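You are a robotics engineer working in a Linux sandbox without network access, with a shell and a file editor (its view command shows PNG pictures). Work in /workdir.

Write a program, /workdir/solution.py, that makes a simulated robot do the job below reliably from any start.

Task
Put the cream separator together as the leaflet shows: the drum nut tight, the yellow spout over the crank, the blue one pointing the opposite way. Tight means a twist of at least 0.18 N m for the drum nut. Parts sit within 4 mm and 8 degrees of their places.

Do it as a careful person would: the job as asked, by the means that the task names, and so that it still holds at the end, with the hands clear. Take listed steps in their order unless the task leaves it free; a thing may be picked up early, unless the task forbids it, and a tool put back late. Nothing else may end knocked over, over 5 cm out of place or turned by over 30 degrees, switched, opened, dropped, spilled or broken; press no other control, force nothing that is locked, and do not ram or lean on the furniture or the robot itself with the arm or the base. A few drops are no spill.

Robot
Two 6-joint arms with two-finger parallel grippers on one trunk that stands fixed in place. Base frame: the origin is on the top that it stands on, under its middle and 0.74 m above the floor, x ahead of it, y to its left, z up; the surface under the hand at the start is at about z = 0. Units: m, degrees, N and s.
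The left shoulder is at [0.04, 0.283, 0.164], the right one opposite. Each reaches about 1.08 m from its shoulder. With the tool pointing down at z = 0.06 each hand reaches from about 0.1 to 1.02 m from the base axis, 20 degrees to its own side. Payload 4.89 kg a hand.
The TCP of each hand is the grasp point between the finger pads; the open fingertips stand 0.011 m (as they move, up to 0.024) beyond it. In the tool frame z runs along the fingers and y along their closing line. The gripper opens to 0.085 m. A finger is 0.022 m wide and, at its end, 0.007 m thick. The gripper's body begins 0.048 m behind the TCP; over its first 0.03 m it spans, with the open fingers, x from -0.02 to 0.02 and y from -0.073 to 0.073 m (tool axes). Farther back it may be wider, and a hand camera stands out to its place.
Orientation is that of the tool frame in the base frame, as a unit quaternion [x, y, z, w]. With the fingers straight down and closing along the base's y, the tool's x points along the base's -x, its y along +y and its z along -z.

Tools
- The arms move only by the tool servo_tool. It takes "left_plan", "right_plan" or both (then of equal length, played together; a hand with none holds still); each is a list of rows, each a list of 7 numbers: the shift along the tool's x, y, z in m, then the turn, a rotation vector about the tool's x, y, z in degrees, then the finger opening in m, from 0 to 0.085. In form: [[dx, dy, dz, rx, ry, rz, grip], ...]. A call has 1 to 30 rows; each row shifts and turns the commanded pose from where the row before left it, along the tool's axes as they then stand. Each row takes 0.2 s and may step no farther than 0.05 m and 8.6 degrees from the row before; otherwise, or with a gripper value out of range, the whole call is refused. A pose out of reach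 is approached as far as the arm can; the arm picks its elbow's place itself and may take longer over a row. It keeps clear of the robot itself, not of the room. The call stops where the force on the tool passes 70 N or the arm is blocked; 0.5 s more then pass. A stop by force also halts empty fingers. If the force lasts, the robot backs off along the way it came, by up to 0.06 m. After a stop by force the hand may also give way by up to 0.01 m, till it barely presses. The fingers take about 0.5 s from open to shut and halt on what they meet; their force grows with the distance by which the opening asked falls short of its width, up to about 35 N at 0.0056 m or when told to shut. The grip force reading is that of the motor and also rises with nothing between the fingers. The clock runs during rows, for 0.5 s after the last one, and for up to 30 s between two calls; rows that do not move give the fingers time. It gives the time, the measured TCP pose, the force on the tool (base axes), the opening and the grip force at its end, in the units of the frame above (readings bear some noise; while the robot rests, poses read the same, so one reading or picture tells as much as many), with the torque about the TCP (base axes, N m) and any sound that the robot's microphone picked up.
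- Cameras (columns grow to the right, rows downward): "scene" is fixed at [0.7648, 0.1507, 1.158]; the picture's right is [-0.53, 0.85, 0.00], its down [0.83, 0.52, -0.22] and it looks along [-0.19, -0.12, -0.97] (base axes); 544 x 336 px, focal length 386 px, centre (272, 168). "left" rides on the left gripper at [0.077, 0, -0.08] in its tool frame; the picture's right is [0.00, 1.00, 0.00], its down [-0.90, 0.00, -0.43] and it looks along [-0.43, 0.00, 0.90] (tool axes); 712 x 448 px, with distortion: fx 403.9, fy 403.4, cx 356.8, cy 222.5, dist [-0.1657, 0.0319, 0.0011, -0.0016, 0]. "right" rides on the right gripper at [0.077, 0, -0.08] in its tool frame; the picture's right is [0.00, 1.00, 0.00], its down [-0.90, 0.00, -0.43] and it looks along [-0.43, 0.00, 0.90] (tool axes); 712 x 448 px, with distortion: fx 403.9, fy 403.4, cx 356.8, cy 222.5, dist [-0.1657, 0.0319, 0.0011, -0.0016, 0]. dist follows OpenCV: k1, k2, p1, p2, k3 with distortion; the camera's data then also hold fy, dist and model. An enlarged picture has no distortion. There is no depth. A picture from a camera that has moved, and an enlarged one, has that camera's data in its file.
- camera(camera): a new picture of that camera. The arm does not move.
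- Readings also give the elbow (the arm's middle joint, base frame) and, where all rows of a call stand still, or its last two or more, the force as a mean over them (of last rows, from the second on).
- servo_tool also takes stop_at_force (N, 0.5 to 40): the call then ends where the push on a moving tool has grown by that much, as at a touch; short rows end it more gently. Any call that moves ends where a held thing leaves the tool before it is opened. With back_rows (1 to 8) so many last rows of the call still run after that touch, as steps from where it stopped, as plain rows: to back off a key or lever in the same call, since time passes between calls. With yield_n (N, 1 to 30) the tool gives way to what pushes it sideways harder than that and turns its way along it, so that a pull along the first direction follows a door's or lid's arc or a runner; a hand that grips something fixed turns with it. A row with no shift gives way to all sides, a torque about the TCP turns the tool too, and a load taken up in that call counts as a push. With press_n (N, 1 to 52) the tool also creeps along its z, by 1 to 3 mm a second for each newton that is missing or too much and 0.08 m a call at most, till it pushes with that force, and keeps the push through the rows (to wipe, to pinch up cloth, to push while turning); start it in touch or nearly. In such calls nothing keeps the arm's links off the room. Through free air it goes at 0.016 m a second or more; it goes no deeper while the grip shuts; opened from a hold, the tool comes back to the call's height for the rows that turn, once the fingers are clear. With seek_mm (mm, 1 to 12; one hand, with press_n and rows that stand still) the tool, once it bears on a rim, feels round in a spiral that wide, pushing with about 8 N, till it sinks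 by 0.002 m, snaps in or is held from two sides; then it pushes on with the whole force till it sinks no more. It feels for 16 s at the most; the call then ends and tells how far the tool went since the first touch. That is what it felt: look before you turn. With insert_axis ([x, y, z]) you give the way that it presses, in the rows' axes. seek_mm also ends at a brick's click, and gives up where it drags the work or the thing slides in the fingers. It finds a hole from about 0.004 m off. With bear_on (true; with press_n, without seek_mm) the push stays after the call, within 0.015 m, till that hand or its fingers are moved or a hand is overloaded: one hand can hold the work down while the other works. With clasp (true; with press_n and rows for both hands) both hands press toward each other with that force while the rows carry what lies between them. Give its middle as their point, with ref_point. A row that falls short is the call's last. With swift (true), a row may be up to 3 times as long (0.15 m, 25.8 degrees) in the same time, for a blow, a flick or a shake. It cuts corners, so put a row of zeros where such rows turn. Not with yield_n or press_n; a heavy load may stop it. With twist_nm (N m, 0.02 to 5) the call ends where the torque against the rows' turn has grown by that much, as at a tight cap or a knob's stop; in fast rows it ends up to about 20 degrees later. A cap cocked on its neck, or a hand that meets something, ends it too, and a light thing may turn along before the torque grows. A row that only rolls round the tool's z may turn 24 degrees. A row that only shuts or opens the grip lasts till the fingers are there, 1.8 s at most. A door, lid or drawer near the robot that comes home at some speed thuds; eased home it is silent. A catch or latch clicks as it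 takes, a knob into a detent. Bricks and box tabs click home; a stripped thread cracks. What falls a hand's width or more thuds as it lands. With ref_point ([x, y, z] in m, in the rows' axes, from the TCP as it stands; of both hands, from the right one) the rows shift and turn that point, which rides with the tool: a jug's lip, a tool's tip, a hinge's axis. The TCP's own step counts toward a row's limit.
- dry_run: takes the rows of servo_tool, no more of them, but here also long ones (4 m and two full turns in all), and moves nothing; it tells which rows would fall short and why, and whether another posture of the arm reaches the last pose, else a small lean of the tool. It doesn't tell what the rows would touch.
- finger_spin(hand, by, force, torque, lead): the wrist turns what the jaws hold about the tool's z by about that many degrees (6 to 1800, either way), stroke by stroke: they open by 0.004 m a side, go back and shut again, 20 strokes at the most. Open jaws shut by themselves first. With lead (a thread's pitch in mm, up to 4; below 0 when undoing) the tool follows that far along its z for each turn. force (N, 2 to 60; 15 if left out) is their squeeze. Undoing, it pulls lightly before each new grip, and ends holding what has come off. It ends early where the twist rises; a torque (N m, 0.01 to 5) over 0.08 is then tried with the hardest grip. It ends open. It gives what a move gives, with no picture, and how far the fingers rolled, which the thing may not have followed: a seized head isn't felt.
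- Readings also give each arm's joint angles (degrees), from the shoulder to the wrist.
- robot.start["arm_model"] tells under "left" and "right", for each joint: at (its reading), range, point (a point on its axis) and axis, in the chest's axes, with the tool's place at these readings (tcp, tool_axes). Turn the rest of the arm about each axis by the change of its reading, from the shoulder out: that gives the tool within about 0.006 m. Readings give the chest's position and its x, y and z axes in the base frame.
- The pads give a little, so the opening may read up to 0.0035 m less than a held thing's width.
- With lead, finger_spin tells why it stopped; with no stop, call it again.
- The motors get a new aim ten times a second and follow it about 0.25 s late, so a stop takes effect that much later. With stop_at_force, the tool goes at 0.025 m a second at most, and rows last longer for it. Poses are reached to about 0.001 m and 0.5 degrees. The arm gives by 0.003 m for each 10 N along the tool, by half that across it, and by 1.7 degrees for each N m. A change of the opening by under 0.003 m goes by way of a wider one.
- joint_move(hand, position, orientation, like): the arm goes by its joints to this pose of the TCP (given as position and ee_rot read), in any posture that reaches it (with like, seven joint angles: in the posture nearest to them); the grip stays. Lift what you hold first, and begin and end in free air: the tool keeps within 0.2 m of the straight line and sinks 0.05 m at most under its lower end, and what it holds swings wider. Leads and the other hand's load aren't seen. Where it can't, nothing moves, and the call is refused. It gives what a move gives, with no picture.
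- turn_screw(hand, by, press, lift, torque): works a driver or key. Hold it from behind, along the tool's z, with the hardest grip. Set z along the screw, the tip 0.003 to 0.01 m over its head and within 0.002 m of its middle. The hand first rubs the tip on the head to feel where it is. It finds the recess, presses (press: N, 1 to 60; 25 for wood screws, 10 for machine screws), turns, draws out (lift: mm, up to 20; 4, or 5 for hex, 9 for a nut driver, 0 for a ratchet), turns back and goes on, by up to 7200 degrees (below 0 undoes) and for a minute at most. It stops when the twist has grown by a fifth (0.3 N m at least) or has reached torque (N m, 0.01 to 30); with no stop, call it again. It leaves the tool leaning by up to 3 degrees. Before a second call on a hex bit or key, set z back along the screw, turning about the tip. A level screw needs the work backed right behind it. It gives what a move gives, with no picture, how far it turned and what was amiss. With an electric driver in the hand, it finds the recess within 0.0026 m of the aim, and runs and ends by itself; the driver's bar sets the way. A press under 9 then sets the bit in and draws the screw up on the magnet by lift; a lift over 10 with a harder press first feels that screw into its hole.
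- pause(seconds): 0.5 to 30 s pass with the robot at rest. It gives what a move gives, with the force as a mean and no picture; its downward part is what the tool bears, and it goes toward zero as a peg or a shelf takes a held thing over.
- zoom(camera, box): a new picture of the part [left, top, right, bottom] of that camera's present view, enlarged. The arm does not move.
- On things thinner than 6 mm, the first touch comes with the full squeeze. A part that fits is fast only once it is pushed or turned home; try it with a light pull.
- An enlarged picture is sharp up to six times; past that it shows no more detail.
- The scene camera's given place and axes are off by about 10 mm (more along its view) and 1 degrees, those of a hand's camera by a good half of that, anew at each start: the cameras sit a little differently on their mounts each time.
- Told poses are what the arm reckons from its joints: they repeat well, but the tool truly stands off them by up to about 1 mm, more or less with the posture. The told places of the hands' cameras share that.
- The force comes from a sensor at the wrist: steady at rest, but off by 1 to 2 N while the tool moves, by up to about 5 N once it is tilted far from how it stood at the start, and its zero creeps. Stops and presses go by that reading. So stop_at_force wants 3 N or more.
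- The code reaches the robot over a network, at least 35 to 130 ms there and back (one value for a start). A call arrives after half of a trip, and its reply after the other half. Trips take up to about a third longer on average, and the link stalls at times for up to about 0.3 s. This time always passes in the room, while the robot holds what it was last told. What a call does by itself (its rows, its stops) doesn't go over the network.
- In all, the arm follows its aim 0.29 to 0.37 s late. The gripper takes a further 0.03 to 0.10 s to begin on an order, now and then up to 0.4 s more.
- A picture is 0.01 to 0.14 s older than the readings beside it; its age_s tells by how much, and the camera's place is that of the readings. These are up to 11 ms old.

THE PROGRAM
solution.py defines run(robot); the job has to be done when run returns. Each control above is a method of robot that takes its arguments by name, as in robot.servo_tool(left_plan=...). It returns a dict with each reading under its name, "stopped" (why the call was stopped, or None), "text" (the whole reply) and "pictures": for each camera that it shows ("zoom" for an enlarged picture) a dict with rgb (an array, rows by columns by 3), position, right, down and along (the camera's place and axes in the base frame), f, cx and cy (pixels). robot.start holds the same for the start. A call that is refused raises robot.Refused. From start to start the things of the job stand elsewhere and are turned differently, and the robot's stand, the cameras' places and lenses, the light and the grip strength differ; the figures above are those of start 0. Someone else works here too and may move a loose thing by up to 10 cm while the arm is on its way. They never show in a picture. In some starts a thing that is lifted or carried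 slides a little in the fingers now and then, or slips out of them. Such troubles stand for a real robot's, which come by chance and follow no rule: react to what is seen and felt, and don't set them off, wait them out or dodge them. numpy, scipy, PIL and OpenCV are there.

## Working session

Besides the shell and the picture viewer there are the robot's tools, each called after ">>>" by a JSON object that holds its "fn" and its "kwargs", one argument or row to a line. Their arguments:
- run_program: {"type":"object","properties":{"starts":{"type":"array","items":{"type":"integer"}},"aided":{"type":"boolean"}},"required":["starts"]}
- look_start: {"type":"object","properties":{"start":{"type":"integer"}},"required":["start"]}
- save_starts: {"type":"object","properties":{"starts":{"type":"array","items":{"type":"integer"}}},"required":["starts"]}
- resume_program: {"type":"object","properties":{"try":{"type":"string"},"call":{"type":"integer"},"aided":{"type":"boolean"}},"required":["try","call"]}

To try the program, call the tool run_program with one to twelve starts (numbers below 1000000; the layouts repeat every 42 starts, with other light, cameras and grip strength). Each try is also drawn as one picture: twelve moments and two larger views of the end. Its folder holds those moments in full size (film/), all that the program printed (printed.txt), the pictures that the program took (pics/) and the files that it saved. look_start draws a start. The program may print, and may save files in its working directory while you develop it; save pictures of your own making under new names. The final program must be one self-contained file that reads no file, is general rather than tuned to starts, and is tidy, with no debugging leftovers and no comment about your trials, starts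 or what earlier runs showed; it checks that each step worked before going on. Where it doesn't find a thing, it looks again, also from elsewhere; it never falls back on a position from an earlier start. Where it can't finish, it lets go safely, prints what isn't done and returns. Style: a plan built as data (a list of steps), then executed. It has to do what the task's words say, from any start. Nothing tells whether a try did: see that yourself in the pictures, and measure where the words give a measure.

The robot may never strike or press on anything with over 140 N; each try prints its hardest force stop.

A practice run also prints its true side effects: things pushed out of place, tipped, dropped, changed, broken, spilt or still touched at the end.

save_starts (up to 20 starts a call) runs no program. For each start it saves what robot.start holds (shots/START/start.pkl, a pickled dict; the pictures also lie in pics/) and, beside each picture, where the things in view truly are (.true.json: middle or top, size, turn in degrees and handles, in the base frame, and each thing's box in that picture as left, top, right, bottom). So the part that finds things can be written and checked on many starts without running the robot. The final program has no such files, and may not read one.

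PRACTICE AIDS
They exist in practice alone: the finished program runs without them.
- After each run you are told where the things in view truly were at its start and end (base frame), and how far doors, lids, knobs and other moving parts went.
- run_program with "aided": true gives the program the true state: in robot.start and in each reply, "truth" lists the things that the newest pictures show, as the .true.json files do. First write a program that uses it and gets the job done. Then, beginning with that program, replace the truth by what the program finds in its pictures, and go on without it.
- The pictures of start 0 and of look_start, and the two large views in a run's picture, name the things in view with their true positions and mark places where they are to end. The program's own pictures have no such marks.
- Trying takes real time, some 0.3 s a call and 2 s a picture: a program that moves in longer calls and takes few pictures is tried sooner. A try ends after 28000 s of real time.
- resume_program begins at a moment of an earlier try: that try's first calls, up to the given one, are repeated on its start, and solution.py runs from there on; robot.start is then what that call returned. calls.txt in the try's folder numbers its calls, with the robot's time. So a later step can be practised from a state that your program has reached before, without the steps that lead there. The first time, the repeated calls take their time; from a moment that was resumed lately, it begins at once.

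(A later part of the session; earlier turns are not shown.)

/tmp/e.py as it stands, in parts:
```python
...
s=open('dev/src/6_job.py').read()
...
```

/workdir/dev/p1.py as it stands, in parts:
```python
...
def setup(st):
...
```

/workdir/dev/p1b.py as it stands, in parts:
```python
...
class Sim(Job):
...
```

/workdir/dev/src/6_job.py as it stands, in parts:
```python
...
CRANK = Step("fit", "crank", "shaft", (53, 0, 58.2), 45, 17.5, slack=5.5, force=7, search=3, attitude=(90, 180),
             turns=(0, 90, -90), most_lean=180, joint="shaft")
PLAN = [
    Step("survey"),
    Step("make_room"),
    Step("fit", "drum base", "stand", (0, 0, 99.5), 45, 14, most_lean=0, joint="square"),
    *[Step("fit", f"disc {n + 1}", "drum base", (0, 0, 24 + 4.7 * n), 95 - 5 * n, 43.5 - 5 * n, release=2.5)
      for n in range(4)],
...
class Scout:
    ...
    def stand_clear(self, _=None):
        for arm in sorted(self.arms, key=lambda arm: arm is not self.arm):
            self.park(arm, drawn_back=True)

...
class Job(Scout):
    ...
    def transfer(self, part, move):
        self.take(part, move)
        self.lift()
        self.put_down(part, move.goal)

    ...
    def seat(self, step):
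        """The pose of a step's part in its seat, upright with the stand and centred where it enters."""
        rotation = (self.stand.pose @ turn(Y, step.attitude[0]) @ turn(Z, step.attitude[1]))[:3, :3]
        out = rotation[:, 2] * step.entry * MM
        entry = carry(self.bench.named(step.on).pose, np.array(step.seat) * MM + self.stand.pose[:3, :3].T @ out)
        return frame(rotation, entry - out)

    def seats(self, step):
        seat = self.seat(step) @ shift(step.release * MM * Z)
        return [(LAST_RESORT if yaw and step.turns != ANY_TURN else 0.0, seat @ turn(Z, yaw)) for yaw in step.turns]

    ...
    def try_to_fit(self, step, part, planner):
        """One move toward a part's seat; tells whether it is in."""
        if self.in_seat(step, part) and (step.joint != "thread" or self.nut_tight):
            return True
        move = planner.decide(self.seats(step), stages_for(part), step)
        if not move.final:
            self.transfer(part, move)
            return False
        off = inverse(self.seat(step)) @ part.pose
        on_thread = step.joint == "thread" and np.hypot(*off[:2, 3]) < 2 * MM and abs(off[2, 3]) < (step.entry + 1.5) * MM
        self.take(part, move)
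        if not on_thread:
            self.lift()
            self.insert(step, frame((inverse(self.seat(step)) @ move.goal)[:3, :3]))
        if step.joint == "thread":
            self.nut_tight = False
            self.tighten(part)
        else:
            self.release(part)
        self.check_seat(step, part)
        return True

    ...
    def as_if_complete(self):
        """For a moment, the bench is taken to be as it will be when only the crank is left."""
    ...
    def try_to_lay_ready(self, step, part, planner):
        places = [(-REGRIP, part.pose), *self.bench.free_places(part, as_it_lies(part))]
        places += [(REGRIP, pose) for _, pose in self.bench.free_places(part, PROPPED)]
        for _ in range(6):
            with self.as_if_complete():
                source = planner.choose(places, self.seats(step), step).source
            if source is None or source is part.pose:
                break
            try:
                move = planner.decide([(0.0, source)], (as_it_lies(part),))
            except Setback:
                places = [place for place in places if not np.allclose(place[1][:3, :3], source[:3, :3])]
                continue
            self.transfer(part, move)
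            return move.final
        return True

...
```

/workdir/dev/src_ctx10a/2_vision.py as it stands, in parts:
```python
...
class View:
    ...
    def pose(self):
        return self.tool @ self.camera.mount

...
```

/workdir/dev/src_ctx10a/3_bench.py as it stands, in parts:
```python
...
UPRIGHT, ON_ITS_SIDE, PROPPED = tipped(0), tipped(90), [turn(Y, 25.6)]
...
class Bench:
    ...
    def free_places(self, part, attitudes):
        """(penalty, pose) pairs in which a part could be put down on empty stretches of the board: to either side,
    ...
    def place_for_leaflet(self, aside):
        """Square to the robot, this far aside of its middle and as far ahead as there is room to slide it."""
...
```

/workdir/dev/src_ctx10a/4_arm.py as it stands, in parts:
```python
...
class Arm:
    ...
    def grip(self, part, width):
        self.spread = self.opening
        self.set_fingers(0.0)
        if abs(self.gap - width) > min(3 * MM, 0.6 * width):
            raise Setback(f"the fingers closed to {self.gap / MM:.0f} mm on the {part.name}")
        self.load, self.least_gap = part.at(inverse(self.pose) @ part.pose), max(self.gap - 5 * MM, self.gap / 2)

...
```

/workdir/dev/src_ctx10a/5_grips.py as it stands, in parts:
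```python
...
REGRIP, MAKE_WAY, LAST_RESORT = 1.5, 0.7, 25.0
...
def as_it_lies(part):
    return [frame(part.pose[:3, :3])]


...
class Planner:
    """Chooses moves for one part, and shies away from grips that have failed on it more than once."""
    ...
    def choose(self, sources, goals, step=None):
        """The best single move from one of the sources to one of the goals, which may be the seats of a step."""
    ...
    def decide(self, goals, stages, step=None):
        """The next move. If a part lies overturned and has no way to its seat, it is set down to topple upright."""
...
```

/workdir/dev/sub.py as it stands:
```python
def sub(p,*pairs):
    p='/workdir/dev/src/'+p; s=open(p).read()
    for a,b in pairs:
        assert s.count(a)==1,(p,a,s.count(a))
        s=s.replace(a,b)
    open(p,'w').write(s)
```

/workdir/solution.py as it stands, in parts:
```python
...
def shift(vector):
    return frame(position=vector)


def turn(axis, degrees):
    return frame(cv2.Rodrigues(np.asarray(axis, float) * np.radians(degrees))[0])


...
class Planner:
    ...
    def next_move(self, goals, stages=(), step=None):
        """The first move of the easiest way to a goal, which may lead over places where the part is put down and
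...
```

```bash
cd /workdir/runs/033_start35; sed -n '185,346p' calls.txt | awk '{printf "%s %s %s | ", $1,$2,$4} NR%8==0{print ""}'; echo; ls pics | tail -n 70 | tr '\n' ' '; sed -n '/^class Planner/,/^class Step/p' ../../solution.py
```

```text
185 632.3 servo_tool | 186 632.4 zoom | 187 640.2 servo_tool | 188 641.2 servo_tool | 189 641.3 zoom | 190 643.2 servo_tool | 191 646.6 servo_tool | 192 646.7 zoom | 
193 648.2 servo_tool | 194 650.1 servo_tool | 195 652.3 servo_tool | 196 657.1 servo_tool | 197 657.2 zoom | 198 659.0 servo_tool | 199 663.1 servo_tool | 200 664.3 servo_tool | 
201 666.7 servo_tool | 202 666.8 zoom | 203 672.3 servo_tool | 204 672.4 zoom | 205 674.3 servo_tool | 206 677.9 servo_tool | 207 678.0 zoom | 208 679.7 servo_tool | 
209 680.9 servo_tool | 210 683.1 servo_tool | 211 689.0 servo_tool | 212 689.0 zoom | 213 691.0 servo_tool | 214 695.4 servo_tool | 215 696.5 servo_tool | 216 698.7 servo_tool | 
217 698.9 zoom | 218 703.7 servo_tool | 219 707.0 servo_tool | 220 707.1 zoom | 221 709.0 servo_tool | 222 712.6 servo_tool | 223 712.6 zoom | 224 714.0 servo_tool | 
225 716.2 servo_tool | 226 720.7 servo_tool | 227 720.8 zoom | 228 722.6 servo_tool | 229 726.1 servo_tool | 230 727.3 servo_tool | 231 729.5 servo_tool | 232 729.6 zoom | 
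233 760.7 pause | 234 763.2 servo_tool | 235 767.3 servo_tool | 236 767.4 zoom | 237 772.8 servo_tool | 238 772.9 zoom | 239 778.1 servo_tool | 240 778.2 zoom | 
241 814.6 servo_tool | 242 818.5 servo_tool | 243 821.6 servo_tool | 244 825.4 servo_tool | 245 827.0 servo_tool | 246 830.0 servo_tool | 247 831.8 servo_tool | 248 834.0 servo_tool | 
249 837.4 servo_tool | 250 837.5 zoom | 251 837.6 zoom | 252 842.9 servo_tool | 253 844.5 servo_tool | 254 850.0 servo_tool | 255 854.2 servo_tool | 256 858.4 servo_tool | 
257 860.2 servo_tool | 258 862.4 servo_tool | 259 863.5 pause | 260 869.2 servo_tool | 261 873.2 servo_tool | 262 873.3 zoom | 263 877.9 servo_tool | 264 877.9 zoom | 
265 881.6 servo_tool | 266 881.9 zoom | 267 917.7 servo_tool | 268 921.6 servo_tool | 269 924.8 servo_tool | 270 928.6 servo_tool | 271 930.1 servo_tool | 272 933.7 servo_tool | 
273 935.9 servo_tool | 274 938.1 servo_tool | 275 941.0 servo_tool | 276 941.1 zoom | 277 941.2 zoom | 278 946.3 servo_tool | 279 951.6 servo_tool | 280 951.7 zoom | 
281 953.6 servo_tool | 282 957.1 servo_tool | 283 957.2 zoom | 284 958.7 servo_tool | 285 959.9 servo_tool | 286 962.1 servo_tool | 287 968.7 servo_tool | 288 968.9 zoom | 
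289 970.8 servo_tool | 290 974.0 servo_tool | 291 975.2 servo_tool | 292 977.4 servo_tool | 293 977.5 zoom | 294 997.5 servo_tool | 295 997.6 zoom | 296 999.5 servo_tool | 
297 1003.1 servo_tool | 298 1003.2 zoom | 299 1004.5 servo_tool | 300 1006.7 servo_tool | 301 1012.4 servo_tool | 302 1012.5 zoom | 303 1014.0 servo_tool | 304 1017.4 servo_tool | 
305 1018.6 servo_tool | 306 1021.0 servo_tool | 307 1021.1 zoom | 308 1030.4 servo_tool | 309 1030.5 zoom | 310 1032.5 servo_tool | 311 1036.1 servo_tool | 312 1036.2 zoom | 
313 1037.5 servo_tool | 314 1039.7 servo_tool | 315 1046.8 servo_tool | 316 1049.8 servo_tool | 317 1050.0 zoom | 318 1051.6 servo_tool | 319 1052.8 servo_tool | 320 1054.2 servo_tool | 
321 1059.4 servo_tool | 322 1062.0 servo_tool | 323 1062.2 zoom | 324 1063.5 servo_tool | 325 1065.7 servo_tool | 326 1065.8 zoom | 327 1073.4 servo_tool | 328 1077.2 servo_tool | 
329 1077.3 zoom | 330 1081.1 servo_tool | 331 1081.2 zoom | 332 1085.0 servo_tool | 333 1085.1 zoom | 334 1087.4 pause | 335 1089.6 servo_tool | 336 1095.5 servo_tool | 
337 1099.4 servo_tool | 338 1102.3 servo_tool | 339 1106.1 servo_tool | 340 1107.5 servo_tool | 341 1112.3 servo_tool | 342 1114.1 servo_tool | 343 1116.5 servo_tool | 344 1120.2 servo_tool | 
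345 1120.3 zoom | 346 1120.5 zoom | 
245_zoom.json 245_zoom.png 250_zoom.json 250_zoom.png 255_zoom.json 255_zoom.png 258_zoom.json 258_zoom.png 262_zoom.json 262_zoom.png 266_zoom.json 266_zoom.png 271_zoom.json 271_zoom.png 276_zoom.json 276_zoom.png 278_zoom.json 278_zoom.png 280_zoom.json 280_zoom.png 291_zoom.json 291_zoom.png 292_zoom.json 292_zoom.png 304_zoom.json 304_zoom.png 306_zoom.json 306_zoom.png 308_zoom.json 308_zoom.png 319_zoom.json 319_zoom.png 320_zoom.json 320_zoom.png 323_zoom.json 323_zoom.png 326_zoom.json 326_zoom.png 332_zoom.json 332_zoom.png 337_zoom.json 337_zoom.png 339_zoom.json 339_zoom.png 342_zoom.json 342_zoom.png 346_zoom.json 346_zoom.png 352_zoom.json 352_zoom.png 354_zoom.json 354_zoom.png 357_zoom.json 357_zoom.png 362_zoom.json 362_zoom.png 368_zoom.json 368_zoom.png 371_zoom.json 371_zoom.png 375_zoom.json 375_zoom.png 377_zoom.json 377_zoom.png 379_zoom.json 379_zoom.png 391_zoom.json 391_zoom.png 392_zoom.json 392_zoom.png class Planner:
    """Chooses moves for one part, and shies away from grips that have failed on it more than once."""

    def __init__(self, arms, bench, part):
        self.arms, self.bench, self.part = arms, bench, part
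        self.chosen, self.failed = [], []

    def blame(self):
        """Notes that the last move chosen has failed."""
        self.chosen, self.failed = [], self.failed + self.chosen

    def roomiest(self, arm, hold, places, grip, way_in=0.0):
        """The best of these ranked places that leaves the hand room to come, close, open and go."""
        best, shut = (np.inf, None), hold.width * MM
        for cost, pose in places:
            tool, outside = pose @ grip, way_out(pose, way_in) @ grip
            states = [(tool @ shift(-back * Z), hold.opening) for back in (0, HOVER / 2, HOVER)]
            states += [(between(tool, outside, share), shut) for share in (0, 0.5, 1)]
            states += [(outside @ shift(-0.05 * Z), shut)] * (way_in > 0)
            if cost < best[0] and all(arm.room(*state, but=self.part) > 0.3 * MM for state in states):
                cost += 1 - np.clip(arm.room(shift(0.012 * Z) @ tool, hold.opening, but=self.part) / 0.012, 0, 1)
                cost += MAKE_WAY * arm.brushes([tool, outside], self.bench.leaflet, 5 * MM)
                best = min(best, (cost, pose), key=lambda place: place[0])
        return best

    def candidates(self, sources, goals, most_lean):
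        """Moves that are within reach, costed as if nothing were in the way, each with its ranked sources and goals."""
        for hold, lean in product(HOLDS[self.part.kind], range(-170, 181, 10)):
            for bearing in hold.bearings if abs(lean) <= most_lean else ():
                grip = hold.grip(bearing, lean)
                for arm in self.arms:
                    if (picks := ranked(arm, sources, grip, STEEPEST_PICK)) and (places := ranked(arm, goals, grip)):
                        move = Move(picks[0][0] + places[0][0], arm, hold, grip)
                        move.cost += hold.penalty + 0.4 * abs(np.sin(np.radians(2 * lean)))
                        move.cost += 0.7 * sum(map(move.resembles, self.failed[1:]))
                        yield move, picks, places

    def work_out(self, move, picks, places, way_in):
        """A candidate with its source, goal and true cost, for each depth of its grip that there is room for."""
        arm, hold = move.arm, move.hold
        for shallower in np.arange(0, min(hold.bite, 7), 2)[::-1]:
            grip = move.grip @ shift(-shallower * MM * Z)
            if self.part.shape.distance(carry(grip, arm.outline((hold.width + 4) * MM, None))).min() <= 0:
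                break
            setting, goal = self.roomiest(arm, hold, places, grip, way_in)
            taking, source = self.roomiest(arm, hold, picks if goal is not None else [], grip)
            if source is None:
                break
            cost = move.cost + taking - picks[0][0] + setting - places[0][0] + shallower / hold.bite
            yield Move(cost, arm, hold, grip, source, goal)

    def rehearse(self, move, way_in):
        """Notes the poses that a move goes through; tells whether there is a way from its one end to the other."""
        ends = [move.source @ move.grip, move.goal @ move.grip]
        finder = Pathfinder(move.arm, move.hold.width * MM, self.part.at(inverse(move.grip)), self.part, mind_leaflet=False)
        legs = finder.route(way_out(move.source) @ move.grip, way_out(move.goal, way_in) @ move.grip)
        move.poses = ends + [end @ shift(-HOVER * Z) for end in ends] + [pose for leg in legs or () for pose in paced(leg)]
        return bool(legs)

    def choose(self, sources, goals, step=None):
        """The best single move from one of the sources to one of the goals, which may be the seats of a step."""
        most_lean, way_in = (step.most_lean, step.start * MM) if step else (180, 0.0)
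        queue, blocked = sorted(self.candidates(sources, goals, most_lean), key=lambda entry: entry[0]), []
        while queue:
            move, picks, places = heappop(queue)
            if any(map(move.resembles, blocked)):
                continue
            if move.source is None:
                for worked_out in self.work_out(move, picks, places, way_in):
                    heappush(queue, (worked_out, picks, places))
            elif self.rehearse(move, way_in):
                return move
            else:
                blocked.append(move)
        return Move()

    def starts(self, move, places, step):
        """Those of the places from which a move can be made as well, each with what it costs more."""
        picks = ranked(move.arm, places, move.grip, STEEPEST_PICK)
        for cost, pose in picks:
            if (self.roomiest(move.arm, move.hold, [(cost, pose)], move.grip)[1] is not None
                    and self.rehearse(replace(move, source=pose), step.start * MM if step else 0.0)):
                yield cost - picks[0][0], pose

    def next_move(self, goals, stages=(), step=None):
        """The first move of the easiest way to a goal, which may lead over places where the part is put down and
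        taken anew. Its cost is that of the whole way."""
        best = self.choose(alike(self.part, self.part.pose), goals, step)
        places = self.bench.free_places(self.part, stages[0]) if stages and best.cost > 2 * REGRIP else []
        for _ in range(3):
            onward = self.choose(places, goals, step)
            if onward.cost + 2 * REGRIP >= best.cost:
                break
            starts = list(islice(self.starts(onward, places, step), 2 if is_round(self.part) else 40))
            first = self.next_move([(more, twin) for more, pose in starts for _, twin in alike(self.part, pose)], stages[1:])
            first.cost, first.final = first.cost + onward.cost + REGRIP, False
            best = min(best, first)
            if best.cost < onward.cost + 3.5 * REGRIP:
                break
            places = [place for place in places if all(place[1] is not pose for _, pose in starts)]
        return best

    def decide(self, goals, stages, step=None):
        """The next move. If a part lies overturned and has no way to its seat, it is set down to topple upright."""
        move = self.next_move(goals, stages, step)
        if step and move.cost > LAST_RESORT and tilt_of(self.part.pose) > 45:
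            places = [(tilt_of(pose) / 15, pose) for _, pose in self.bench.free_places(self.part, TOPPLING)]
            move = min(move, replace(self.next_move(places, stages[-1:]), final=False))
        if not move.arm:
            raise NoHold(f"no hand can get hold of the {self.part.name}")
        self.chosen = [move]
        return move

    def behind(self, rotation, way):
        """The pose, turned like this, in which shut fingers stand low on the bench just behind the part."""
        hand, tip = carry(rotation, gripper_shape(0.0).skin), carry(rotation, fingertip(0.0) * Z)
        place = np.array([*(self.part.middle - tip)[:2], self.part.skin[:, 2].min() + 2.5 * MM - hand[:, 2].min()])
        while (distance := self.part.distance(hand + place).min()) < 3 * MM:
            place -= unit(way) * (4 * MM - distance)
        return shift(place) @ rotation

    def shove(self):
        """An arm, a pose behind the part and a way to push it from there, as far into the open as can be."""
        part, bench = self.part, self.bench
        obstacles = bench.things(but=part) + [bench.board] * int(part.skin[:, 2].min() < BOARD_TOP / 2)
        space = lambda way: min(obstacle.distance(part.skin + way).min() for obstacle in obstacles)
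        leans = [np.eye(4)] + [turn(heading(toward), lean) for lean in (20, 40, 55) for toward in range(0, 360, 45)]
        for azimuth in sorted(range(0, 360, 15), key=lambda azimuth: -space(SHOVE * heading(azimuth))):
            way = SHOVE * heading(azimuth)
            stays_on = bench.inset(part.middle + way) > min(0.04, bench.inset(part.middle)) - 0.01
            if not stays_on or any(space(share * way) < min(space(0 * way), 0) - 1 * MM for share in np.arange(0.2, 1.1, 0.2)):
                continue
            poses = [(0.0, self.behind(lean @ turn(Z, azimuth + yaw) @ DOWN, way)) for lean in leans for yaw in range(0, 360, 90)]
            options = [(cost, arm, pose) for arm in self.arms for cost, pose in ranked(arm, poses, np.eye(4))]
            for _, arm, pose in sorted(options, key=lambda option: option[0]):
                if (Pathfinder(arm, 0.0, None, None, False).clear(paced(straight(pose, pose @ shift(-HOVER * Z)), 0.02), 1 * MM)
                        and Pathfinder(arm, 0.0, None, part, False).clear(paced(straight(pose, shift(way) @ pose), 0.02), 1 * MM)):
                    return arm, pose, way
        raise Setback(f"there is no room to push the {part.name}")


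# ---------------------------------------------------------------- the plan

ANY_TURN = tuple(range(0, 360, 10))


@dataclass(frozen=True)
class Step:
```

>>> {"fn": "save_starts", "kwargs": {
  "starts": [35]
}}

```text
shots/35: start.pkl, pics/000_scene.true.json, pics/000_right.true.json, pics/000_left.true.json
```

```bash
cd /workdir; cat dev/p1b.py; cat dev/all.sh; sed -n '160,186p' runs/033_start35/calls.txt | awk '{printf "%s %s %s | ", $1,$2,$4} NR%8==0{print ""}'
```

```text
# offline: whole plan on true layouts (planner + routes, no pictures)
exec(open('/workdir/dev/p1.py').read().split("if __name__")[0])
class Sim(Job):
    def slide_leaflet(s,place):
        s.o+=' LEAF(%.2f,%.2f)'%tuple(place[:2,3]); leaflet=s.bench.leaflet; s.stand_clear(0)
        arm = s.arm = s.arms[int(leaflet.pose[1, 3] + place[1, 3] > 0)]
        grip = LEAFLET_LEAN @ shift([-LEAFLET_THICKNESS / 2, 0.07 * arm.side, 0.299]) @ turn(Z, -90 * arm.side) @ DOWN
        arm.travel(leaflet.pose @ grip @ shift(-HOVER * Z), 0.06); leaflet.pose=place; s.go(arm,place@grip@shift(-HOVER*Z))
        if arm.brushes([arm.pose,place@grip],leaflet): s.o+=' SLIDEBRUSH'
    def inspect(s,_): pass
    def go(s,arm,pose): arm.readings[arm.hand+'_position']=pose[:3,3]; arm.readings[arm.hand+'_ee_rot']=Rotation.from_matrix(pose[:3,:3]).as_quat()
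    def take(s,part,move):
        s.make_way(move.arm, move.poses)
        arm=s.use(move.arm); part.pose=move.source; arm.travel(part.pose@move.grip@shift(-HOVER*Z),move.hold.opening); s.go(arm,part.pose@move.grip)
        arm.readings[arm.hand+'_finger_gap']=move.hold.width*MM; arm.load=part.at(inverse(move.grip)); part.pose=None; arm.spread=move.hold.opening
        if move.cost>2 or not move.final or part.kind=='crank': s.o+=' %s%s:%s%.1f d%s'%('' if move.final else '>',part.name.split()[0],arm.hand[0],move.cost,move.grip[:3,2].round(1))+(' up%.1f z%.1f'%(move.goal[2,0],move.goal[2,2]) if part.kind=='crank' else '')
    def put_down(s,part,goal):
        s.arm.travel(shift(.03*Z)@goal@inverse(s.arm.load.pose)); s.go(s.arm,goal@inverse(s.arm.load.pose)); s.release(part)
    def insert(s,step,spin):
        s.arm.travel(s.tool_at(s.seat(step)@spin,step.start)); s.go(s.arm,s.tool_at(s.seat(step)@spin,step.release))
    def tighten(s,part): s.release(part); s.nut_tight=True
    def check_seat(s,step,part): part.pose=part.pose@shift(-step.release*MM*Z)
    def empty_hands(s,_=None): raise RuntimeError('setback')
def run_along(a,curves,pace=0): job.go(a,curves[-1](1)); a.readings[a.hand+'_finger_gap']=a.opening if not a.load else a.gap
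Arm.run_along=run_along
def sf(a,o): a.opening=o; a.readings[a.hand+'_finger_gap']=o
Arm.set_fingers=sf
def esc(a,goal): job.o+=' ESCAPE'; job.go(a,goal)
Arm.escape=esc
Job=Sim
for arg in sys.argv[1:]:
    st=int(arg.split(':')[0]); job=setup(st); job.o=''; t0=time.time(); job.leaflet_home=job.bench.leaflet.pose
    if ':' in arg:
        job.stand.pose=shift(job.stand.pose[:3,3])@turn(Z,float(arg.split(':')[1]))
        for t in job.bench.tower: t.pose=job.stand.pose
    job.stand_clear(0)
    try:
        for step in PLAN[1:-1]: getattr(job,step.action)(step)
        job.put_leaflet_back(0); job.stand_clear(0)
    except Exception as e: job.o+=' FAIL %s %r'%(step,e)
    print(arg,'yaw %.0f'%np.degrees(np.arctan2(*job.stand.pose[1::-1,0])),job.o,'%.0fs'%(time.time()-t0),flush=True)
#!/bin/bash
# all.sh script args... : splits args over two processes
export OMP_NUM_THREADS=1 OPENBLAS_NUM_THREADS=1; S=$1; shift; A=(); B=(); i=0
for x in "$@"; do if ((i++%2)); then B+=($x); else A+=($x); fi; done
python3 $S "${A[@]}" >/tmp/o1 2>&1 & python3 $S "${B[@]}" >/tmp/o2 2>&1; wait; cat /tmp/o1 /tmp/o2
160 544.8 servo_tool | 161 548.4 servo_tool | 162 548.5 zoom | 163 550.0 servo_tool | 164 552.2 servo_tool | 165 558.7 servo_tool | 166 559.0 zoom | 167 560.7 servo_tool | 
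168 566.7 servo_tool | 169 567.9 servo_tool | 170 570.3 servo_tool | 171 570.4 zoom | 172 604.8 servo_tool | 173 604.9 zoom | 174 606.8 servo_tool | 175 610.4 servo_tool | 
176 610.5 zoom | 177 612.0 servo_tool | 178 613.2 servo_tool | 179 615.4 servo_tool | 180 621.9 servo_tool | 181 622.0 zoom | 182 623.9 servo_tool | 183 628.7 servo_tool | 
184 629.9 servo_tool | 185 632.3 servo_tool | 186 632.4 zoom | 
```

```bash
cd /workdir; cat dev/p1.py | head -60; cat > /tmp/p35.py <<'P'
import sys
src=open('/workdir/dev/p1b.py').read()
pre,post=src.split("Job=Sim\n")
exec(pre)
_c=Planner.choose
def lay(s,step,part,planner):
    places = [(-REGRIP, part.pose), *s.bench.free_places(part, as_it_lies(part))]
    n1=len(places)
    places += [(REGRIP, pose) for _, pose in s.bench.free_places(part, PROPPED)]
    print('places',n1,len(places))
    for _ in range(6):
        t=time.time()
        with s.as_if_complete():
            m = planner.choose(places, s.seats(step), step); source=m.source
        print('choose',m.cost,None if source is None else (source is part.pose, source[:3].round(2).tolist()), None if source is None else (m.arm.hand,m.grip[:3,2].round(2)), time.time()-t,flush=True)
        if source is None or source is part.pose: break
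        try:
            move = planner.decide([(0.0, source)], (as_it_lies(part),))
        except Setback:
            print(' no way',time.time()-t)
            places = [place for place in places if not np.allclose(place[1][:3, :3], source[:3, :3])]
            continue
        s.transfer(part, move)
        return move.final
    return True
Sim.try_to_lay_ready=lay
Job=Sim
exec(post)
P
OMP_NUM_THREADS=1 timeout 500 python /tmp/p35.py 35
```

```text
# offline planner test on the true layouts
exec(open('/workdir/dev/ld.py').read())
import json
names={'drum base':'drum base','cone disc':'disc','drum hood':'hood','skim milk spout':'blue spout','cream spout':'yellow spout','float chamber':'chamber','milk float':'float','separator milk bowl':'bowl','separator crank':'crank','drum nut':'nut'}
class Fake:
    def __init__(s,st): s.start=pickle.load(open(f'/workdir/shots/{st}/start.pkl','rb'))
def truth(st):
    T={}
    for f in glob.glob(f'/workdir/shots/{st}/pics/*.true.json')+glob.glob(f'/workdir/shots/{st+42}/pics/*.true.json'):
        d=json.load(open(f)); d=d if isinstance(d,list) else d['things']
        for t in d: T.setdefault(t['name']+(' %.2f'%t['centre'][1] if t['name']=='cone disc' else ''),t)
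    return T
def setup(st):
    job=Job(Fake(st)); T=truth(st); b=job.bench
    P=lambda t,z,y=0: shift([*t['centre'][:2],z])@turn(Z,t['yaw']+y)
    b.board.pose=P(T['separator board'],0,-90)
    lf=T.get('cream separator leaflet') or dict(centre=[b.board.pose[0,3]-.33,0],yaw=90)
    b.leaflet.pose=P(lf,0,-90)@shift([.0965,0,0])
    job.stand.pose=P(T['separator stand'],.014); b.tower=[job.stand]+[Thing(k,SHAPES[k],job.stand.pose) for k in('spindle','shaft')]
    n=0
    for t in T.values():
        if t['name'] not in names: continue
        nm=names[t['name']]
        if nm=='disc': n+=1; nm='disc %d'%n
        if nm not in job.parts: continue
        p=job.parts[nm]; c=np.array(t['centre']); R=turn(Z,t['yaw'])
        if nm=='crank': R=R@turn(X,90)
        elif t['tilt']>3:
            g=[x for x in b.rests(p,c,UPRIGHT) if tilt_of(x.pose)>3]
            g=min(g,key=lambda x:abs(tilt_of(x.pose)-t['tilt'])+np.linalg.norm(x.middle-c)*300); p.pose=g.pose; continue
        R[:3,3]=c-carry(R,p.shape.middle); p.pose=R
        if p.kind=='disc': b.fixtures.append(Thing('peg',PEG,shift([*c[:2],.014])))
    return job
if __name__=='__main__':
  for st in map(int,sys.argv[1:]):
    job=setup(st); o=''; t0=time.time()
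    for step in PLAN:
        if step.on=='board':
            p=job.parts['crank']; m=next_move(job.arms,job.bench,p,job.handy_places(p),())
            if m.arm: o+=' EARLY:%s%.1f b%.0f %s'%(m.arm.hand[0],m.cost,m.arm.brush(m.arm.kinematics.solve(m.source@m.grip))*1000,m.goal[:2,3]); p.pose=m.goal
            else: o+=' EARLY NONE'
            continue
        p=job.parts[step.part]
        for k in range(5):
            m=next_move(job.arms,job.bench,p,job.seats(step),stages_for(p),step.most_lean,[])
            if not m.arm: o+=' %s:NONE'%p.name; p.pose=job.seat(step); break
            q=m.arm.kinematics.solve(m.goal@m.grip); q0=m.arm.kinematics.solve(m.source@m.grip)
            if m.cost>3 or not m.final or p.kind=='crank': o+=' %s%s:%s%.1f l%.0f b%.0f/%.0f'%('' if m.final else '>',p.name.split()[0],m.arm.hand[0],m.cost,angle_between(m.grip[:3,2],-Z),m.arm.brush(q0)*1000,m.arm.brush(q)*1000)
            p.pose=m.goal
            if m.final:
                if p.kind=='crank': o+=' up%.0f dir%s close%s %s'%(m.goal[2,0],m.grip[:3,2].round(1),m.grip[:3,1].round(1),q.round())
                p.pose=m.goal@shift([0,0,-step.release*MM]); break
        job.bench.loose.remove(p); job.bench.tower.append(p)
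    print(st,'yaw %.0f'%np.degrees(np.arctan2(*job.stand.pose[1::-1,0])),o,'%.0fs'%(time.time()-t0),flush=True)
places 73 145
choose inf None None 2.3302340507507324
35 yaw -176  LEAF(0.36,0.00) LEAF(0.37,0.08) >crank:r6.5 d[-0.  -0.9 -0.3] up0.5 z0.8 >crank:r9.2 d[ 0.  0. -1.] up-0.4 z0.9 >crank:r7.3 d[ 0.   0.8 -0.6] up0.0 z0.0 crank:r3.6 d[0.  1.  0.2] up1.0 z0.0 LEAF(0.35,-0.16) 146s
```

```bash
cd /workdir; grep -n "PROPPED\|def stages_for\|def as_it_lies\|def usual_for\|^FALLEN\|^TOPPLING\|^REGRIP\|^CRANK" solution.py; sed -n '/^def as_it_lies/,/^def ranked/p' solution.py | head -70; sed -n '/def free_places/,/def place_for_leaflet/p' solution.py | head -50; ls shots | sort -n | tr '\n' ' '
```

```text
587:UPRIGHT, ON_ITS_SIDE, PROPPED = tipped(0), tipped(90), [turn(Y, 25.6)]
588:TOPPLING = [turn(Y, angle) for angle in (-62, -48, -32, 32, 48, 62)]
589:FALLEN = {"drum base": tipped(50, 90) + [turn(X, 112) @ turn(Z, roll) for roll in (0, 30, 60)],
592:          "crank": tipped(-90) + PROPPED + [turn(Y, angle) for angle in (-137.3, -90, 90)]}
595:def usual_for(part):
1131:REGRIP, MAKE_WAY, LAST_RESORT = 1.5, 0.7, 25.0
1204:def as_it_lies(part):
1208:def stages_for(part):
1211:        return PROPPED + tipped(90, -90), PROPPED + as_it_lies(part)
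1387:CRANK = Step("fit", "crank", "shaft", (53, 0, 58.2), 45, 17.5, slack=5.5, force=7, search=3, attitude=(90, 180),
1942:        places += [(REGRIP, pose) for _, pose in self.bench.free_places(part, PROPPED)]
def as_it_lies(part):
    return [frame(part.pose[:3, :3])]


def stages_for(part):
    """The attitudes in which a part may be put down on its way, the last one first."""
    if part.kind == "crank":
        return PROPPED + tipped(90, -90), PROPPED + as_it_lies(part)
    return (UPRIGHT,) if tilt_of(part.pose) < 45 else (UPRIGHT, as_it_lies(part))


class Planner:
    """Chooses moves for one part, and shies away from grips that have failed on it more than once."""

    def __init__(self, arms, bench, part):
        self.arms, self.bench, self.part = arms, bench, part
        self.chosen, self.failed = [], []

    def blame(self):
        """Notes that the last move chosen has failed."""
        self.chosen, self.failed = [], self.failed + self.chosen

    def roomiest(self, arm, hold, places, grip, way_in=0.0):
        """The best of these ranked places that leaves the hand room to come, close, open and go."""
        best, shut = (np.inf, None), hold.width * MM
        for cost, pose in places:
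            tool, outside = pose @ grip, way_out(pose, way_in) @ grip
            states = [(tool @ shift(-back * Z), hold.opening) for back in (0, HOVER / 2, HOVER)]
            states += [(between(tool, outside, share), shut) for share in (0, 0.5, 1)]
            states += [(outside @ shift(-0.05 * Z), shut)] * (way_in > 0)
            if cost < best[0] and all(arm.room(*state, but=self.part) > 0.3 * MM for state in states):
                cost += 1 - np.clip(arm.room(shift(0.012 * Z) @ tool, hold.opening, but=self.part) / 0.012, 0, 1)
                cost += MAKE_WAY * arm.brushes([tool, outside], self.bench.leaflet, 5 * MM)
                best = min(best, (cost, pose), key=lambda place: place[0])
        return best

    def candidates(self, sources, goals, most_lean):
        """Moves that are within reach, costed as if nothing were in the way, each with its ranked sources and goals."""
        for hold, lean in product(HOLDS[self.part.kind], range(-170, 181, 10)):
            for bearing in hold.bearings if abs(lean) <= most_lean else ():
                grip = hold.grip(bearing, lean)
                for arm in self.arms:
                    if (picks := ranked(arm, sources, grip, STEEPEST_PICK)) and (places := ranked(arm, goals, grip)):
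                        move = Move(picks[0][0] + places[0][0], arm, hold, grip)
                        move.cost += hold.penalty + 0.4 * abs(np.sin(np.radians(2 * lean)))
                        move.cost += 0.7 * sum(map(move.resembles, self.failed[1:]))
                        yield move, picks, places

    def work_out(self, move, picks, places, way_in):
        """A candidate with its source, goal and true cost, for each depth of its grip that there is room for."""
        arm, hold = move.arm, move.hold
        for shallower in np.arange(0, min(hold.bite, 7), 2)[::-1]:
            grip = move.grip @ shift(-shallower * MM * Z)
            if self.part.shape.distance(carry(grip, arm.outline((hold.width + 4) * MM, None))).min() <= 0:
                break
            setting, goal = self.roomiest(arm, hold, places, grip, way_in)
            taking, source = self.roomiest(arm, hold, picks if goal is not None else [], grip)
            if source is None:
                break
            cost = move.cost + taking - picks[0][0] + setting - places[0][0] + shallower / hold.bite
            yield Move(cost, arm, hold, grip, source, goal)

    def rehearse(self, move, way_in):
        """Notes the poses that a move goes through; tells whether there is a way from its one end to the other."""
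        ends = [move.source @ move.grip, move.goal @ move.grip]
        finder = Pathfinder(move.arm, move.hold.width * MM, self.part.at(inverse(move.grip)), self.part, mind_leaflet=False)
        legs = finder.route(way_out(move.source) @ move.grip, way_out(move.goal, way_in) @ move.grip)
        move.poses = ends + [end @ shift(-HOVER * Z) for end in ends] + [pose for leg in legs or () for pose in paced(leg)]
        return bool(legs)

    def free_places(self, part, attitudes):
        """(penalty, pose) pairs in which a part could be put down on empty stretches of the board: to either side,
        and beyond the stand, where one hand can leave it for the other."""
        places, spots, core = [], carry(self.board.pose, lattice(0.4, 0.03)), min(part.shape.radius, 0.06)
        around = lattice(core, 0.015)
        around = around[np.linalg.norm(around, axis=1) < core + 0.005] + (BOARD_TOP + 0.022) * Z
        spots = [spot for spot in spots[self.inset(spots) > core + 0.01] if self.clearance(spot + around, part) > 0.021]
        beyond = [self.tower[0].middle + [0.4, aside, 0] for aside in (0.1, -0.1)]
        for handy in [*product([0.53], (0.22, -0.22, 0.34, -0.34), [0]), *beyond]:
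            for spot in sorted(spots, key=lambda spot: np.linalg.norm(spot - handy)):
                laid = [self.lying(part, turn(Z, yaw) @ attitude, spot, BOARD_TOP)
                        for yaw, attitude in product(range(0, 360, 30), attitudes)]
                if laid := [guess for guess in laid if self.clearance(guess.skin + 0.012 * Z, part) > 0.011]:
                    places += [(0.0, guess.pose) for guess in laid]
                    break
        return places

    def gap_under(self, part):
        return min(self.board.distance(part.skin).min(), part.skin[:, 2].min())

    def could_rest(self, part):
        """Whether a part in this pose would neither hang in the air nor stick in the board."""
        overhangs = part.skin[:, 2].min() > BOARD_TOP / 2 and self.inset([part.middle, part.pose[:3, 3]]).max() < -5 * MM
        return -3.5 * MM < self.gap_under(part) < 3.5 * MM + PEG_LIFT * (part.kind == "disc") and not overhangs

    def refine(self, part, views, others):
        """Fits a resting part to the pictures from a rough guess."""
        flat = tilt_of(part.pose) < 3
        rolls = range(0, {"spout": 360, "drum base": 90}.get(part.kind, 5), 5)
        guess = best_of([part.at(part.pose @ turn(Z, roll)) for roll in rolls], views, 0, 2 * MM, others)
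        for axis in () if flat else (Z, X, Y):
            guess = best_of([guess.turned(axis, angle) for angle in range(-12, 13, 4)], views, 4 * MM, 1 * MM, others)
        part.pose = scan(guess, views, 3 * MM, 0.75 * MM, others, axes=(X, Y) if flat else (X, Y, Z))[1].pose
        self.polish(part, views, others)

    @staticmethod
    def polish(part, views, others):
        tilt, rise = (1, 2 if part.kind == "disc" else 1) if tilt_of(part.pose) < 3 else (6, 3)
        fit([part], views, part.pose @ shift(part.shape.middle), (tilt, tilt, 0.05 if is_round(part) else 6),
            (3, 3, rise), others, reaches=(2.5, 2, 1.2, 0.7, 0.4))

    def spots(self, near=None):
        """Middles of the squares that cover the table, or the part of it near a place."""
        for local in lattice(0.56, TILE) + [TILE / 2, 0, 0.022]:
            spot = carry(self.board.pose, local)
            if -0.25 < local[0] < 0.21 and (near is None or np.abs(spot - near)[:2].max() < 2 * TILE):
                yield spot

    def finds(self, part, views, attitudes, spots):
        """The likeliest places of a part that rests in one of these attitudes, each with its certainty."""
0 1 2 3 4 5 6 7 8 9 10 11 12 13 14 15 16 17 18 19 35 42 43 44 45 46 47 48 49 50 51 52 53 54 55 56 57 58 59 60 61 
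```

>>> {"fn": "save_starts", "kwargs": {
  "starts": [20,21,22,23,24,25,26,27,28,29,30,31,32,33,34]
}}

```text
shots/20: start.pkl, pics/000_scene.true.json, pics/000_right.true.json, pics/000_left.true.json
shots/21: start.pkl, pics/000_scene.true.json, pics/000_right.true.json, pics/000_left.true.json
shots/22: start.pkl, pics/000_scene.true.json, pics/000_right.true.json, pics/000_left.true.json
shots/23: start.pkl, pics/000_scene.true.json, pics/000_right.true.json, pics/000_left.true.json
shots/24: start.pkl, pics/000_scene.true.json, pics/000_right.true.json, pics/000_left.true.json
shots/25: start.pkl, pics/000_scene.true.json, pics/000_right.true.json, pics/000_left.true.json
shots/26: start.pkl, pics/000_scene.true.json, pics/000_right.true.json, pics/000_left.true.json
shots/27: start.pkl, pics/000_scene.true.json, pics/000_right.true.json, pics/000_left.true.json
shots/28: start.pkl, pics/000_scene.true.json, pics/000_right.true.json, pics/000_left.true.json
shots/29: start.pkl, pics/000_scene.true.json, pics/000_right.true.json, pics/000_left.true.json
shots/30: start.pkl, pics/000_scene.true.json, pics/000_right.true.json, pics/000_left.true.json
shots/31: start.pkl, pics/000_scene.true.json, pics/000_right.true.json, pics/000_left.true.json
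shots/32: start.pkl, pics/000_scene.true.json, pics/000_right.true.json, pics/000_left.true.json
shots/33: start.pkl, pics/000_scene.true.json, pics/000_right.true.json, pics/000_left.true.json
shots/34: start.pkl, pics/000_scene.true.json, pics/000_right.true.json, pics/000_left.true.json
```

```bash
cd /workdir; cat > dev/p35.py <<'P'
import sys
src=open('/workdir/dev/p1b.py').read()
pre,post=src.split("Job=Sim\n")
exec(pre)
Job=Sim
for arg in sys.argv[1:]:
  try:
    st=int(arg); job=s=setup(st); job.o=''; t0=time.time(); job.leaflet_home=job.bench.leaflet.pose
    job.bench.leaflet.pose=job.bench.place_for_leaflet(0.0); job.stand_clear(0)
    for step in PLAN[2:]:
        if step.action!='fit': break
        p=job.parts[step.part]; p.pose=job.seat(step)
        if p in job.bench.loose: job.bench.loose.remove(p)
        job.bench.tower.append(p)
    step=CRANK; part=job.parts['crank']; planner=Planner(job.arms,job.bench,part)
    places = [(-REGRIP, part.pose), *s.bench.free_places(part, as_it_lies(part))]
    places += [(REGRIP, pose) for _, pose in s.bench.free_places(part, PROPPED)]
    with s.as_if_complete():
        m = planner.choose(places, s.seats(step), step)
    o='NONE' if m.source is None else 'stay' if m.source is part.pose else 'move z%.1f'%m.source[2,2]
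    print(st,'yaw %.0f'%np.degrees(np.arctan2(*job.stand.pose[1::-1,0])),'stand',job.stand.pose[:2,3].round(2),o,'%.1f'%m.cost,'%.0fs'%(time.time()-t0),flush=True)
  except Exception as e: print(arg,'ERR',repr(e))
P
time dev/all.sh dev/p35.py $(seq 0 35) | sort -n
```

```text
0 yaw 89 stand [ 0.5  -0.06] move z0.9 4.7 7s
1 yaw -90 stand [ 0.43 -0.03] move z0.9 4.0 7s
2 yaw 91 stand [0.48 0.02] move z0.0 4.3 12s
3 yaw 89 stand [0.54 0.05] move z0.9 4.0 7s
4 yaw -23 stand [0.48 0.02] move z0.0 5.0 6s
5 yaw -9 stand [0.48 0.08] move z0.9 5.7 4s
6 yaw 90 stand [ 0.48 -0.05] move z0.9 4.7 9s
7 yaw 90 stand [ 0.49 -0.02] move z0.9 4.8 9s
8 yaw -2 stand [ 0.44 -0.05] stay 3.4 5s
9 yaw 89 stand [ 0.53 -0.01] move z0.9 4.7 8s
10 yaw -5 stand [ 0.48 -0.06] stay 3.5 5s
11 yaw 92 stand [0.48 0.01] move z0.0 4.3 8s
12 yaw 90 stand [0.54 0.01] move z0.9 4.7 10s
13 yaw 6 stand [ 0.48 -0.09] stay 2.7 4s
14 yaw -106 stand [ 0.5  -0.04] move z0.9 4.7 8s
15 yaw 89 stand [0.53 0.01] move z0.9 4.5 13s
16 yaw 89 stand [ 0.54 -0.08] move z0.9 4.7 6s
17 yaw 90 stand [0.53 0.05] move z0.9 4.0 7s
18 yaw 90 stand [ 0.54 -0.06] move z0.9 4.7 7s
19 yaw 99 stand [ 0.48 -0.02] stay 3.4 5s
20 yaw 89 stand [ 0.53 -0.04] move z0.9 4.8 10s
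21 yaw 6 stand [ 0.45 -0.08] stay 3.3 6s
22 yaw -74 stand [ 0.42 -0.04] move z0.9 3.6 5s
23 yaw 90 stand [0.49 0.07] move z0.9 3.8 9s
24 ERR KeyError('separator board')
25 yaw 92 stand [0.44 0.03] stay 2.6 7s
26 ERR ValueError('min() iterable argument is empty')
27 yaw -4 stand [ 0.49 -0.04] stay 3.2 6s
28 yaw 87 stand [0.47 0.07] stay 2.6 8s
29 yaw 90 stand [0.49 0.05] move z0.9 3.9 10s
30 yaw 0 stand [0.49 0.  ] stay 3.3 5s
31 ERR KeyError('separator board')
32 yaw 82 stand [ 0.54 -0.11] move z0.9 4.8 12s
33 yaw -79 stand [ 0.49 -0.04] move z0.9 3.7 5s
34 yaw 89 stand [ 0.53 -0.03] move z0.9 4.7 14s
35 yaw -176 stand [ 0.55 -0.03] NONE inf 3s
real	2m10.384s
user	4m1.737s
sys	0m0.172s
```

```bash
cd /workdir; python - <<'P'
exec(open('dev/sub.py').read())
sub('6_job.py',('''        places = [(-REGRIP, part.pose), *self.bench.free_places(part, as_it_lies(part))]
        places += [(REGRIP, pose) for _, pose in self.bench.free_places(part, PROPPED)]
        for _ in range(6):
            with self.as_if_complete():
                source = planner.choose(places, self.seats(step), step).source
            if source is None or source is part.pose:
                break
''','''        in_the_open = lambda pose: abs((pose - self.stand.pose)[1, 3]) > 0.15
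        flat = self.bench.free_places(part, as_it_lies(part))
        places = [(-REGRIP, part.pose), *flat, *((REGRIP, pose) for _, pose in self.bench.free_places(part, PROPPED))]
        for _ in range(6):
            with self.as_if_complete():
                source = planner.choose(places, self.seats(step), step).source
            if source is part.pose:
                return True
            if source is None:
                break
'''),('''            self.transfer(part, move)
            return move.final
        return True

    def lay_ready(self, _):
        """Moves the crank to where one move can fit it later, when the separator is too tall to reach over."""
''','''            self.transfer(part, move)
            return move.final
        if not in_the_open(part.pose) and (move := planner.next_move([place for place in flat if in_the_open(place[1])])).arm:
            self.transfer(part, move)
        return True

    def lay_ready(self, _):
        """Later the separator is too tall to reach over, so the crank is moved now: to where one move can fit it,
        or else into the open."""
'''))
P
cat dev/ld.py; grep -n "def ranked" -A16 solution.py; cat > dev/p36.py <<'P'
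import sys
src=open('/workdir/dev/p1b.py').read()
pre,post=src.split("Job=Sim\n")
exec(pre)
Job=Sim
for arg in sys.argv[1:]:
    st=int(arg.split(':')[0]); job=s=setup(st); job.o=''; t0=time.time(); job.leaflet_home=job.bench.leaflet.pose
    if ':' in arg:
        job.stand.pose=shift(job.stand.pose[:3,3])@turn(Z,float(arg.split(':')[1]))
        for t in job.bench.tower: t.pose=job.stand.pose
    job.bench.leaflet.pose=job.bench.place_for_leaflet(0.0); job.stand_clear(0)
    try:
      for step in PLAN[2:-1]:
        if step.action!='fit' or step is CRANK:
            getattr(job,step.action)(step); job.o+=' @%s |'%job.parts['crank'].pose[:2,3].round(2); continue
        p=job.parts[step.part]; p.pose=job.seat(step)
        if p in job.bench.loose: job.bench.loose.remove(p)
        job.bench.tower.append(p)
    except Exception as e: job.o+=' FAIL %s %r'%(step,e)
    print(arg,'stand',job.stand.pose[:2,3].round(2),job.o,'%.0fs'%(time.time()-t0),flush=True)
P
time timeout 570 dev/all.sh dev/p36.py 35 0:180 3:170 1:-170 12:180 14:165
```

```text
# loads the sources into this namespace + dev helpers
import glob,pickle,sys,time
exec(compile('\n'.join(open(f).read() for f in sorted(glob.glob('/workdir/dev/src/*.py'))),'ALL','exec'))
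open('/tmp/ALL.py','w').write('\n'.join(open(f).read() for f in sorted(glob.glob('/workdir/dev/src/*.py'))))
np.set_printoptions(precision=2,suppress=True,linewidth=200)
def load_views(run,cams=None,calls=None):
    L=pickle.load(open(f'/workdir/runs/{run}/log.pkl','rb')); cams=cams or {h:Camera() for h in HANDS}; last={}; V=[]; T={}
    for i,(n,k,r) in enumerate(L):
        if 'left_position' in r: last=r
        if n=='zoom' and k['camera'] in HANDS and (calls is None or i in calls):
            p=dict(r['pictures']['zoom']); p['rgb']=cv2.imdecode(p['png'],1); h=k['camera']
            v=View(p,cams[h],last[h+'_position'],last[h+'_finger_gap']); v.hand=h; v.call=i; v.truth=r.get('truth'); V.append(v)
        for t in r.get('truth') or []:
            T.setdefault(t['name']+(' %.2f'%t['centre'][1] if t['name']=='cone disc' else ''),t)
    return V,cams,T,L
def overlay(v,things,others=(),gam=.6,scale=1):
    im=((v.rgb[:,:,::-1]/255.)**gam*255).astype(np.uint8)
    if scale!=1: im=cv2.resize(im,None,fx=scale,fy=scale)
    for t in things:
        _,px,_,_=v.sight(t,[*things,*others])
        for u in (px+.5)*scale-.5: cv2.circle(im,(int(round(u[0]*8)),int(round(u[1]*8))),7,(255,0,255) if 'stand' in t.name else (0,255,0),-1,cv2.LINE_AA,3)
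    return im
def sheet(ims,cols,out='/tmp/a.png',scale=1.):
    h,w=ims[0].shape[:2]; ims=[cv2.resize(i,(int(w*scale),int(h*scale)),interpolation=cv2.INTER_AREA) for i in ims]
    while len(ims)%cols: ims.append(ims[0]*0)
    cv2.imwrite(out,np.vstack([np.hstack(ims[i:i+cols]) for i in range(0,len(ims),cols)]))
def desc(T): return '%s tilt %.1f yaw %.1f'%((T[:3,3]*1000).round(1),tilt_of(T),np.degrees(np.arctan2(T[1,0],T[0,0])))
def note(*a): pass
1191:def ranked(arm, places, grip, steepest=180):
1192-    """The (penalty, pose) places that an arm can reach with a grip, the easiest first."""
1193-    tools = np.array([pose for _, pose in places]).reshape(-1, 4, 4) @ grip
1194-    upright = np.flatnonzero(tools[:, 2, 2] <= -np.cos(np.radians(steepest)))
1195-    costs = [(places[i][0] + strain, places[i][1]) for i, strain in zip(upright, arm.strain(tools[upright])) if strain < np.inf]
1196-    return sorted(costs, key=lambda place: place[0])
1197-
1198-
1199-def way_out(pose, way_in=0.0):
1200-    """Where a part is when just clear of a place: back along its axis from a seat, else lifted."""
1201-    return pose @ shift(way_in * Z) if way_in else shift(LIFT * Z) @ pose
1202-
1203-
1204-def as_it_lies(part):
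1205-    return [frame(part.pose[:3, :3])]
1206-
1207-
Setback: the right arm has no clear way.
35 stand [ 0.55 -0.03]  LEAF(0.30,0.08) crank:r3.3 d[-0.  -0.9 -0.3] up0.0 z0.0 @[ 0.52 -0.26] | LEAF(0.37,0.00) crank:r3.1 d[-0.  -1.  -0.2] up1.0 z0.0 FAIL fit crank RuntimeError('setback') 15s
3:170 stand [0.54 0.05]  LEAF(0.37,-0.08) crank:l2.2 d[-0.  -0.9 -0.5] up0.0 z0.0 @[0.49 0.21] | crank:l3.3 d[-0.  -1.   0.2] up1.0 z0.0 @[0.48 0.06] | 9s
12:180 stand [0.54 0.01]  LEAF(0.37,-0.08) crank:l2.3 d[-0.  -0.9 -0.3] up0.0 z0.0 @[0.58 0.24] | crank:l3.9 d[-0.  -0.9  0.3] up1.0 z0.0 @[0.48 0.01] | 7s
0:180 stand [ 0.5  -0.06]  LEAF(0.33,0.08) crank:r2.1 d[-0.  -0.9 -0.5] up0.0 z0.0 @[ 0.41 -0.35] | >crank:r11.0 d[-0.  -0.8 -0.6] up-0.4 z0.9 >crank:r8.0 d[ 0.   0.8 -0.6] up0.0 z0.0 crank:r3.7 d[0.  1.  0.2] up1.0 z0.0 @[ 0.44 -0.06] | 60s
Setback: no hand can get hold of the crank.
1:-170 stand [ 0.43 -0.03]  crank:r0.8 d[-0. -1. -0.] up0.0 z0.0 @[ 0.46 -0.28] | >crank:r3.7 d[-0.  -1.  -0.2] up0.5 z0.8 FAIL fit crank RuntimeError('setback') 14s
14:165 stand [ 0.5  -0.04]  crank:l0.1 d[-0. -1.  0.] up0.0 z0.0 @[0.51 0.29] | crank:l3.4 d[-0.  -1.   0.2] up1.0 z0.0 @[ 0.45 -0.02] | 7s
real	1m21.229s
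user	1m52.142s
sys	0m0.140s
```

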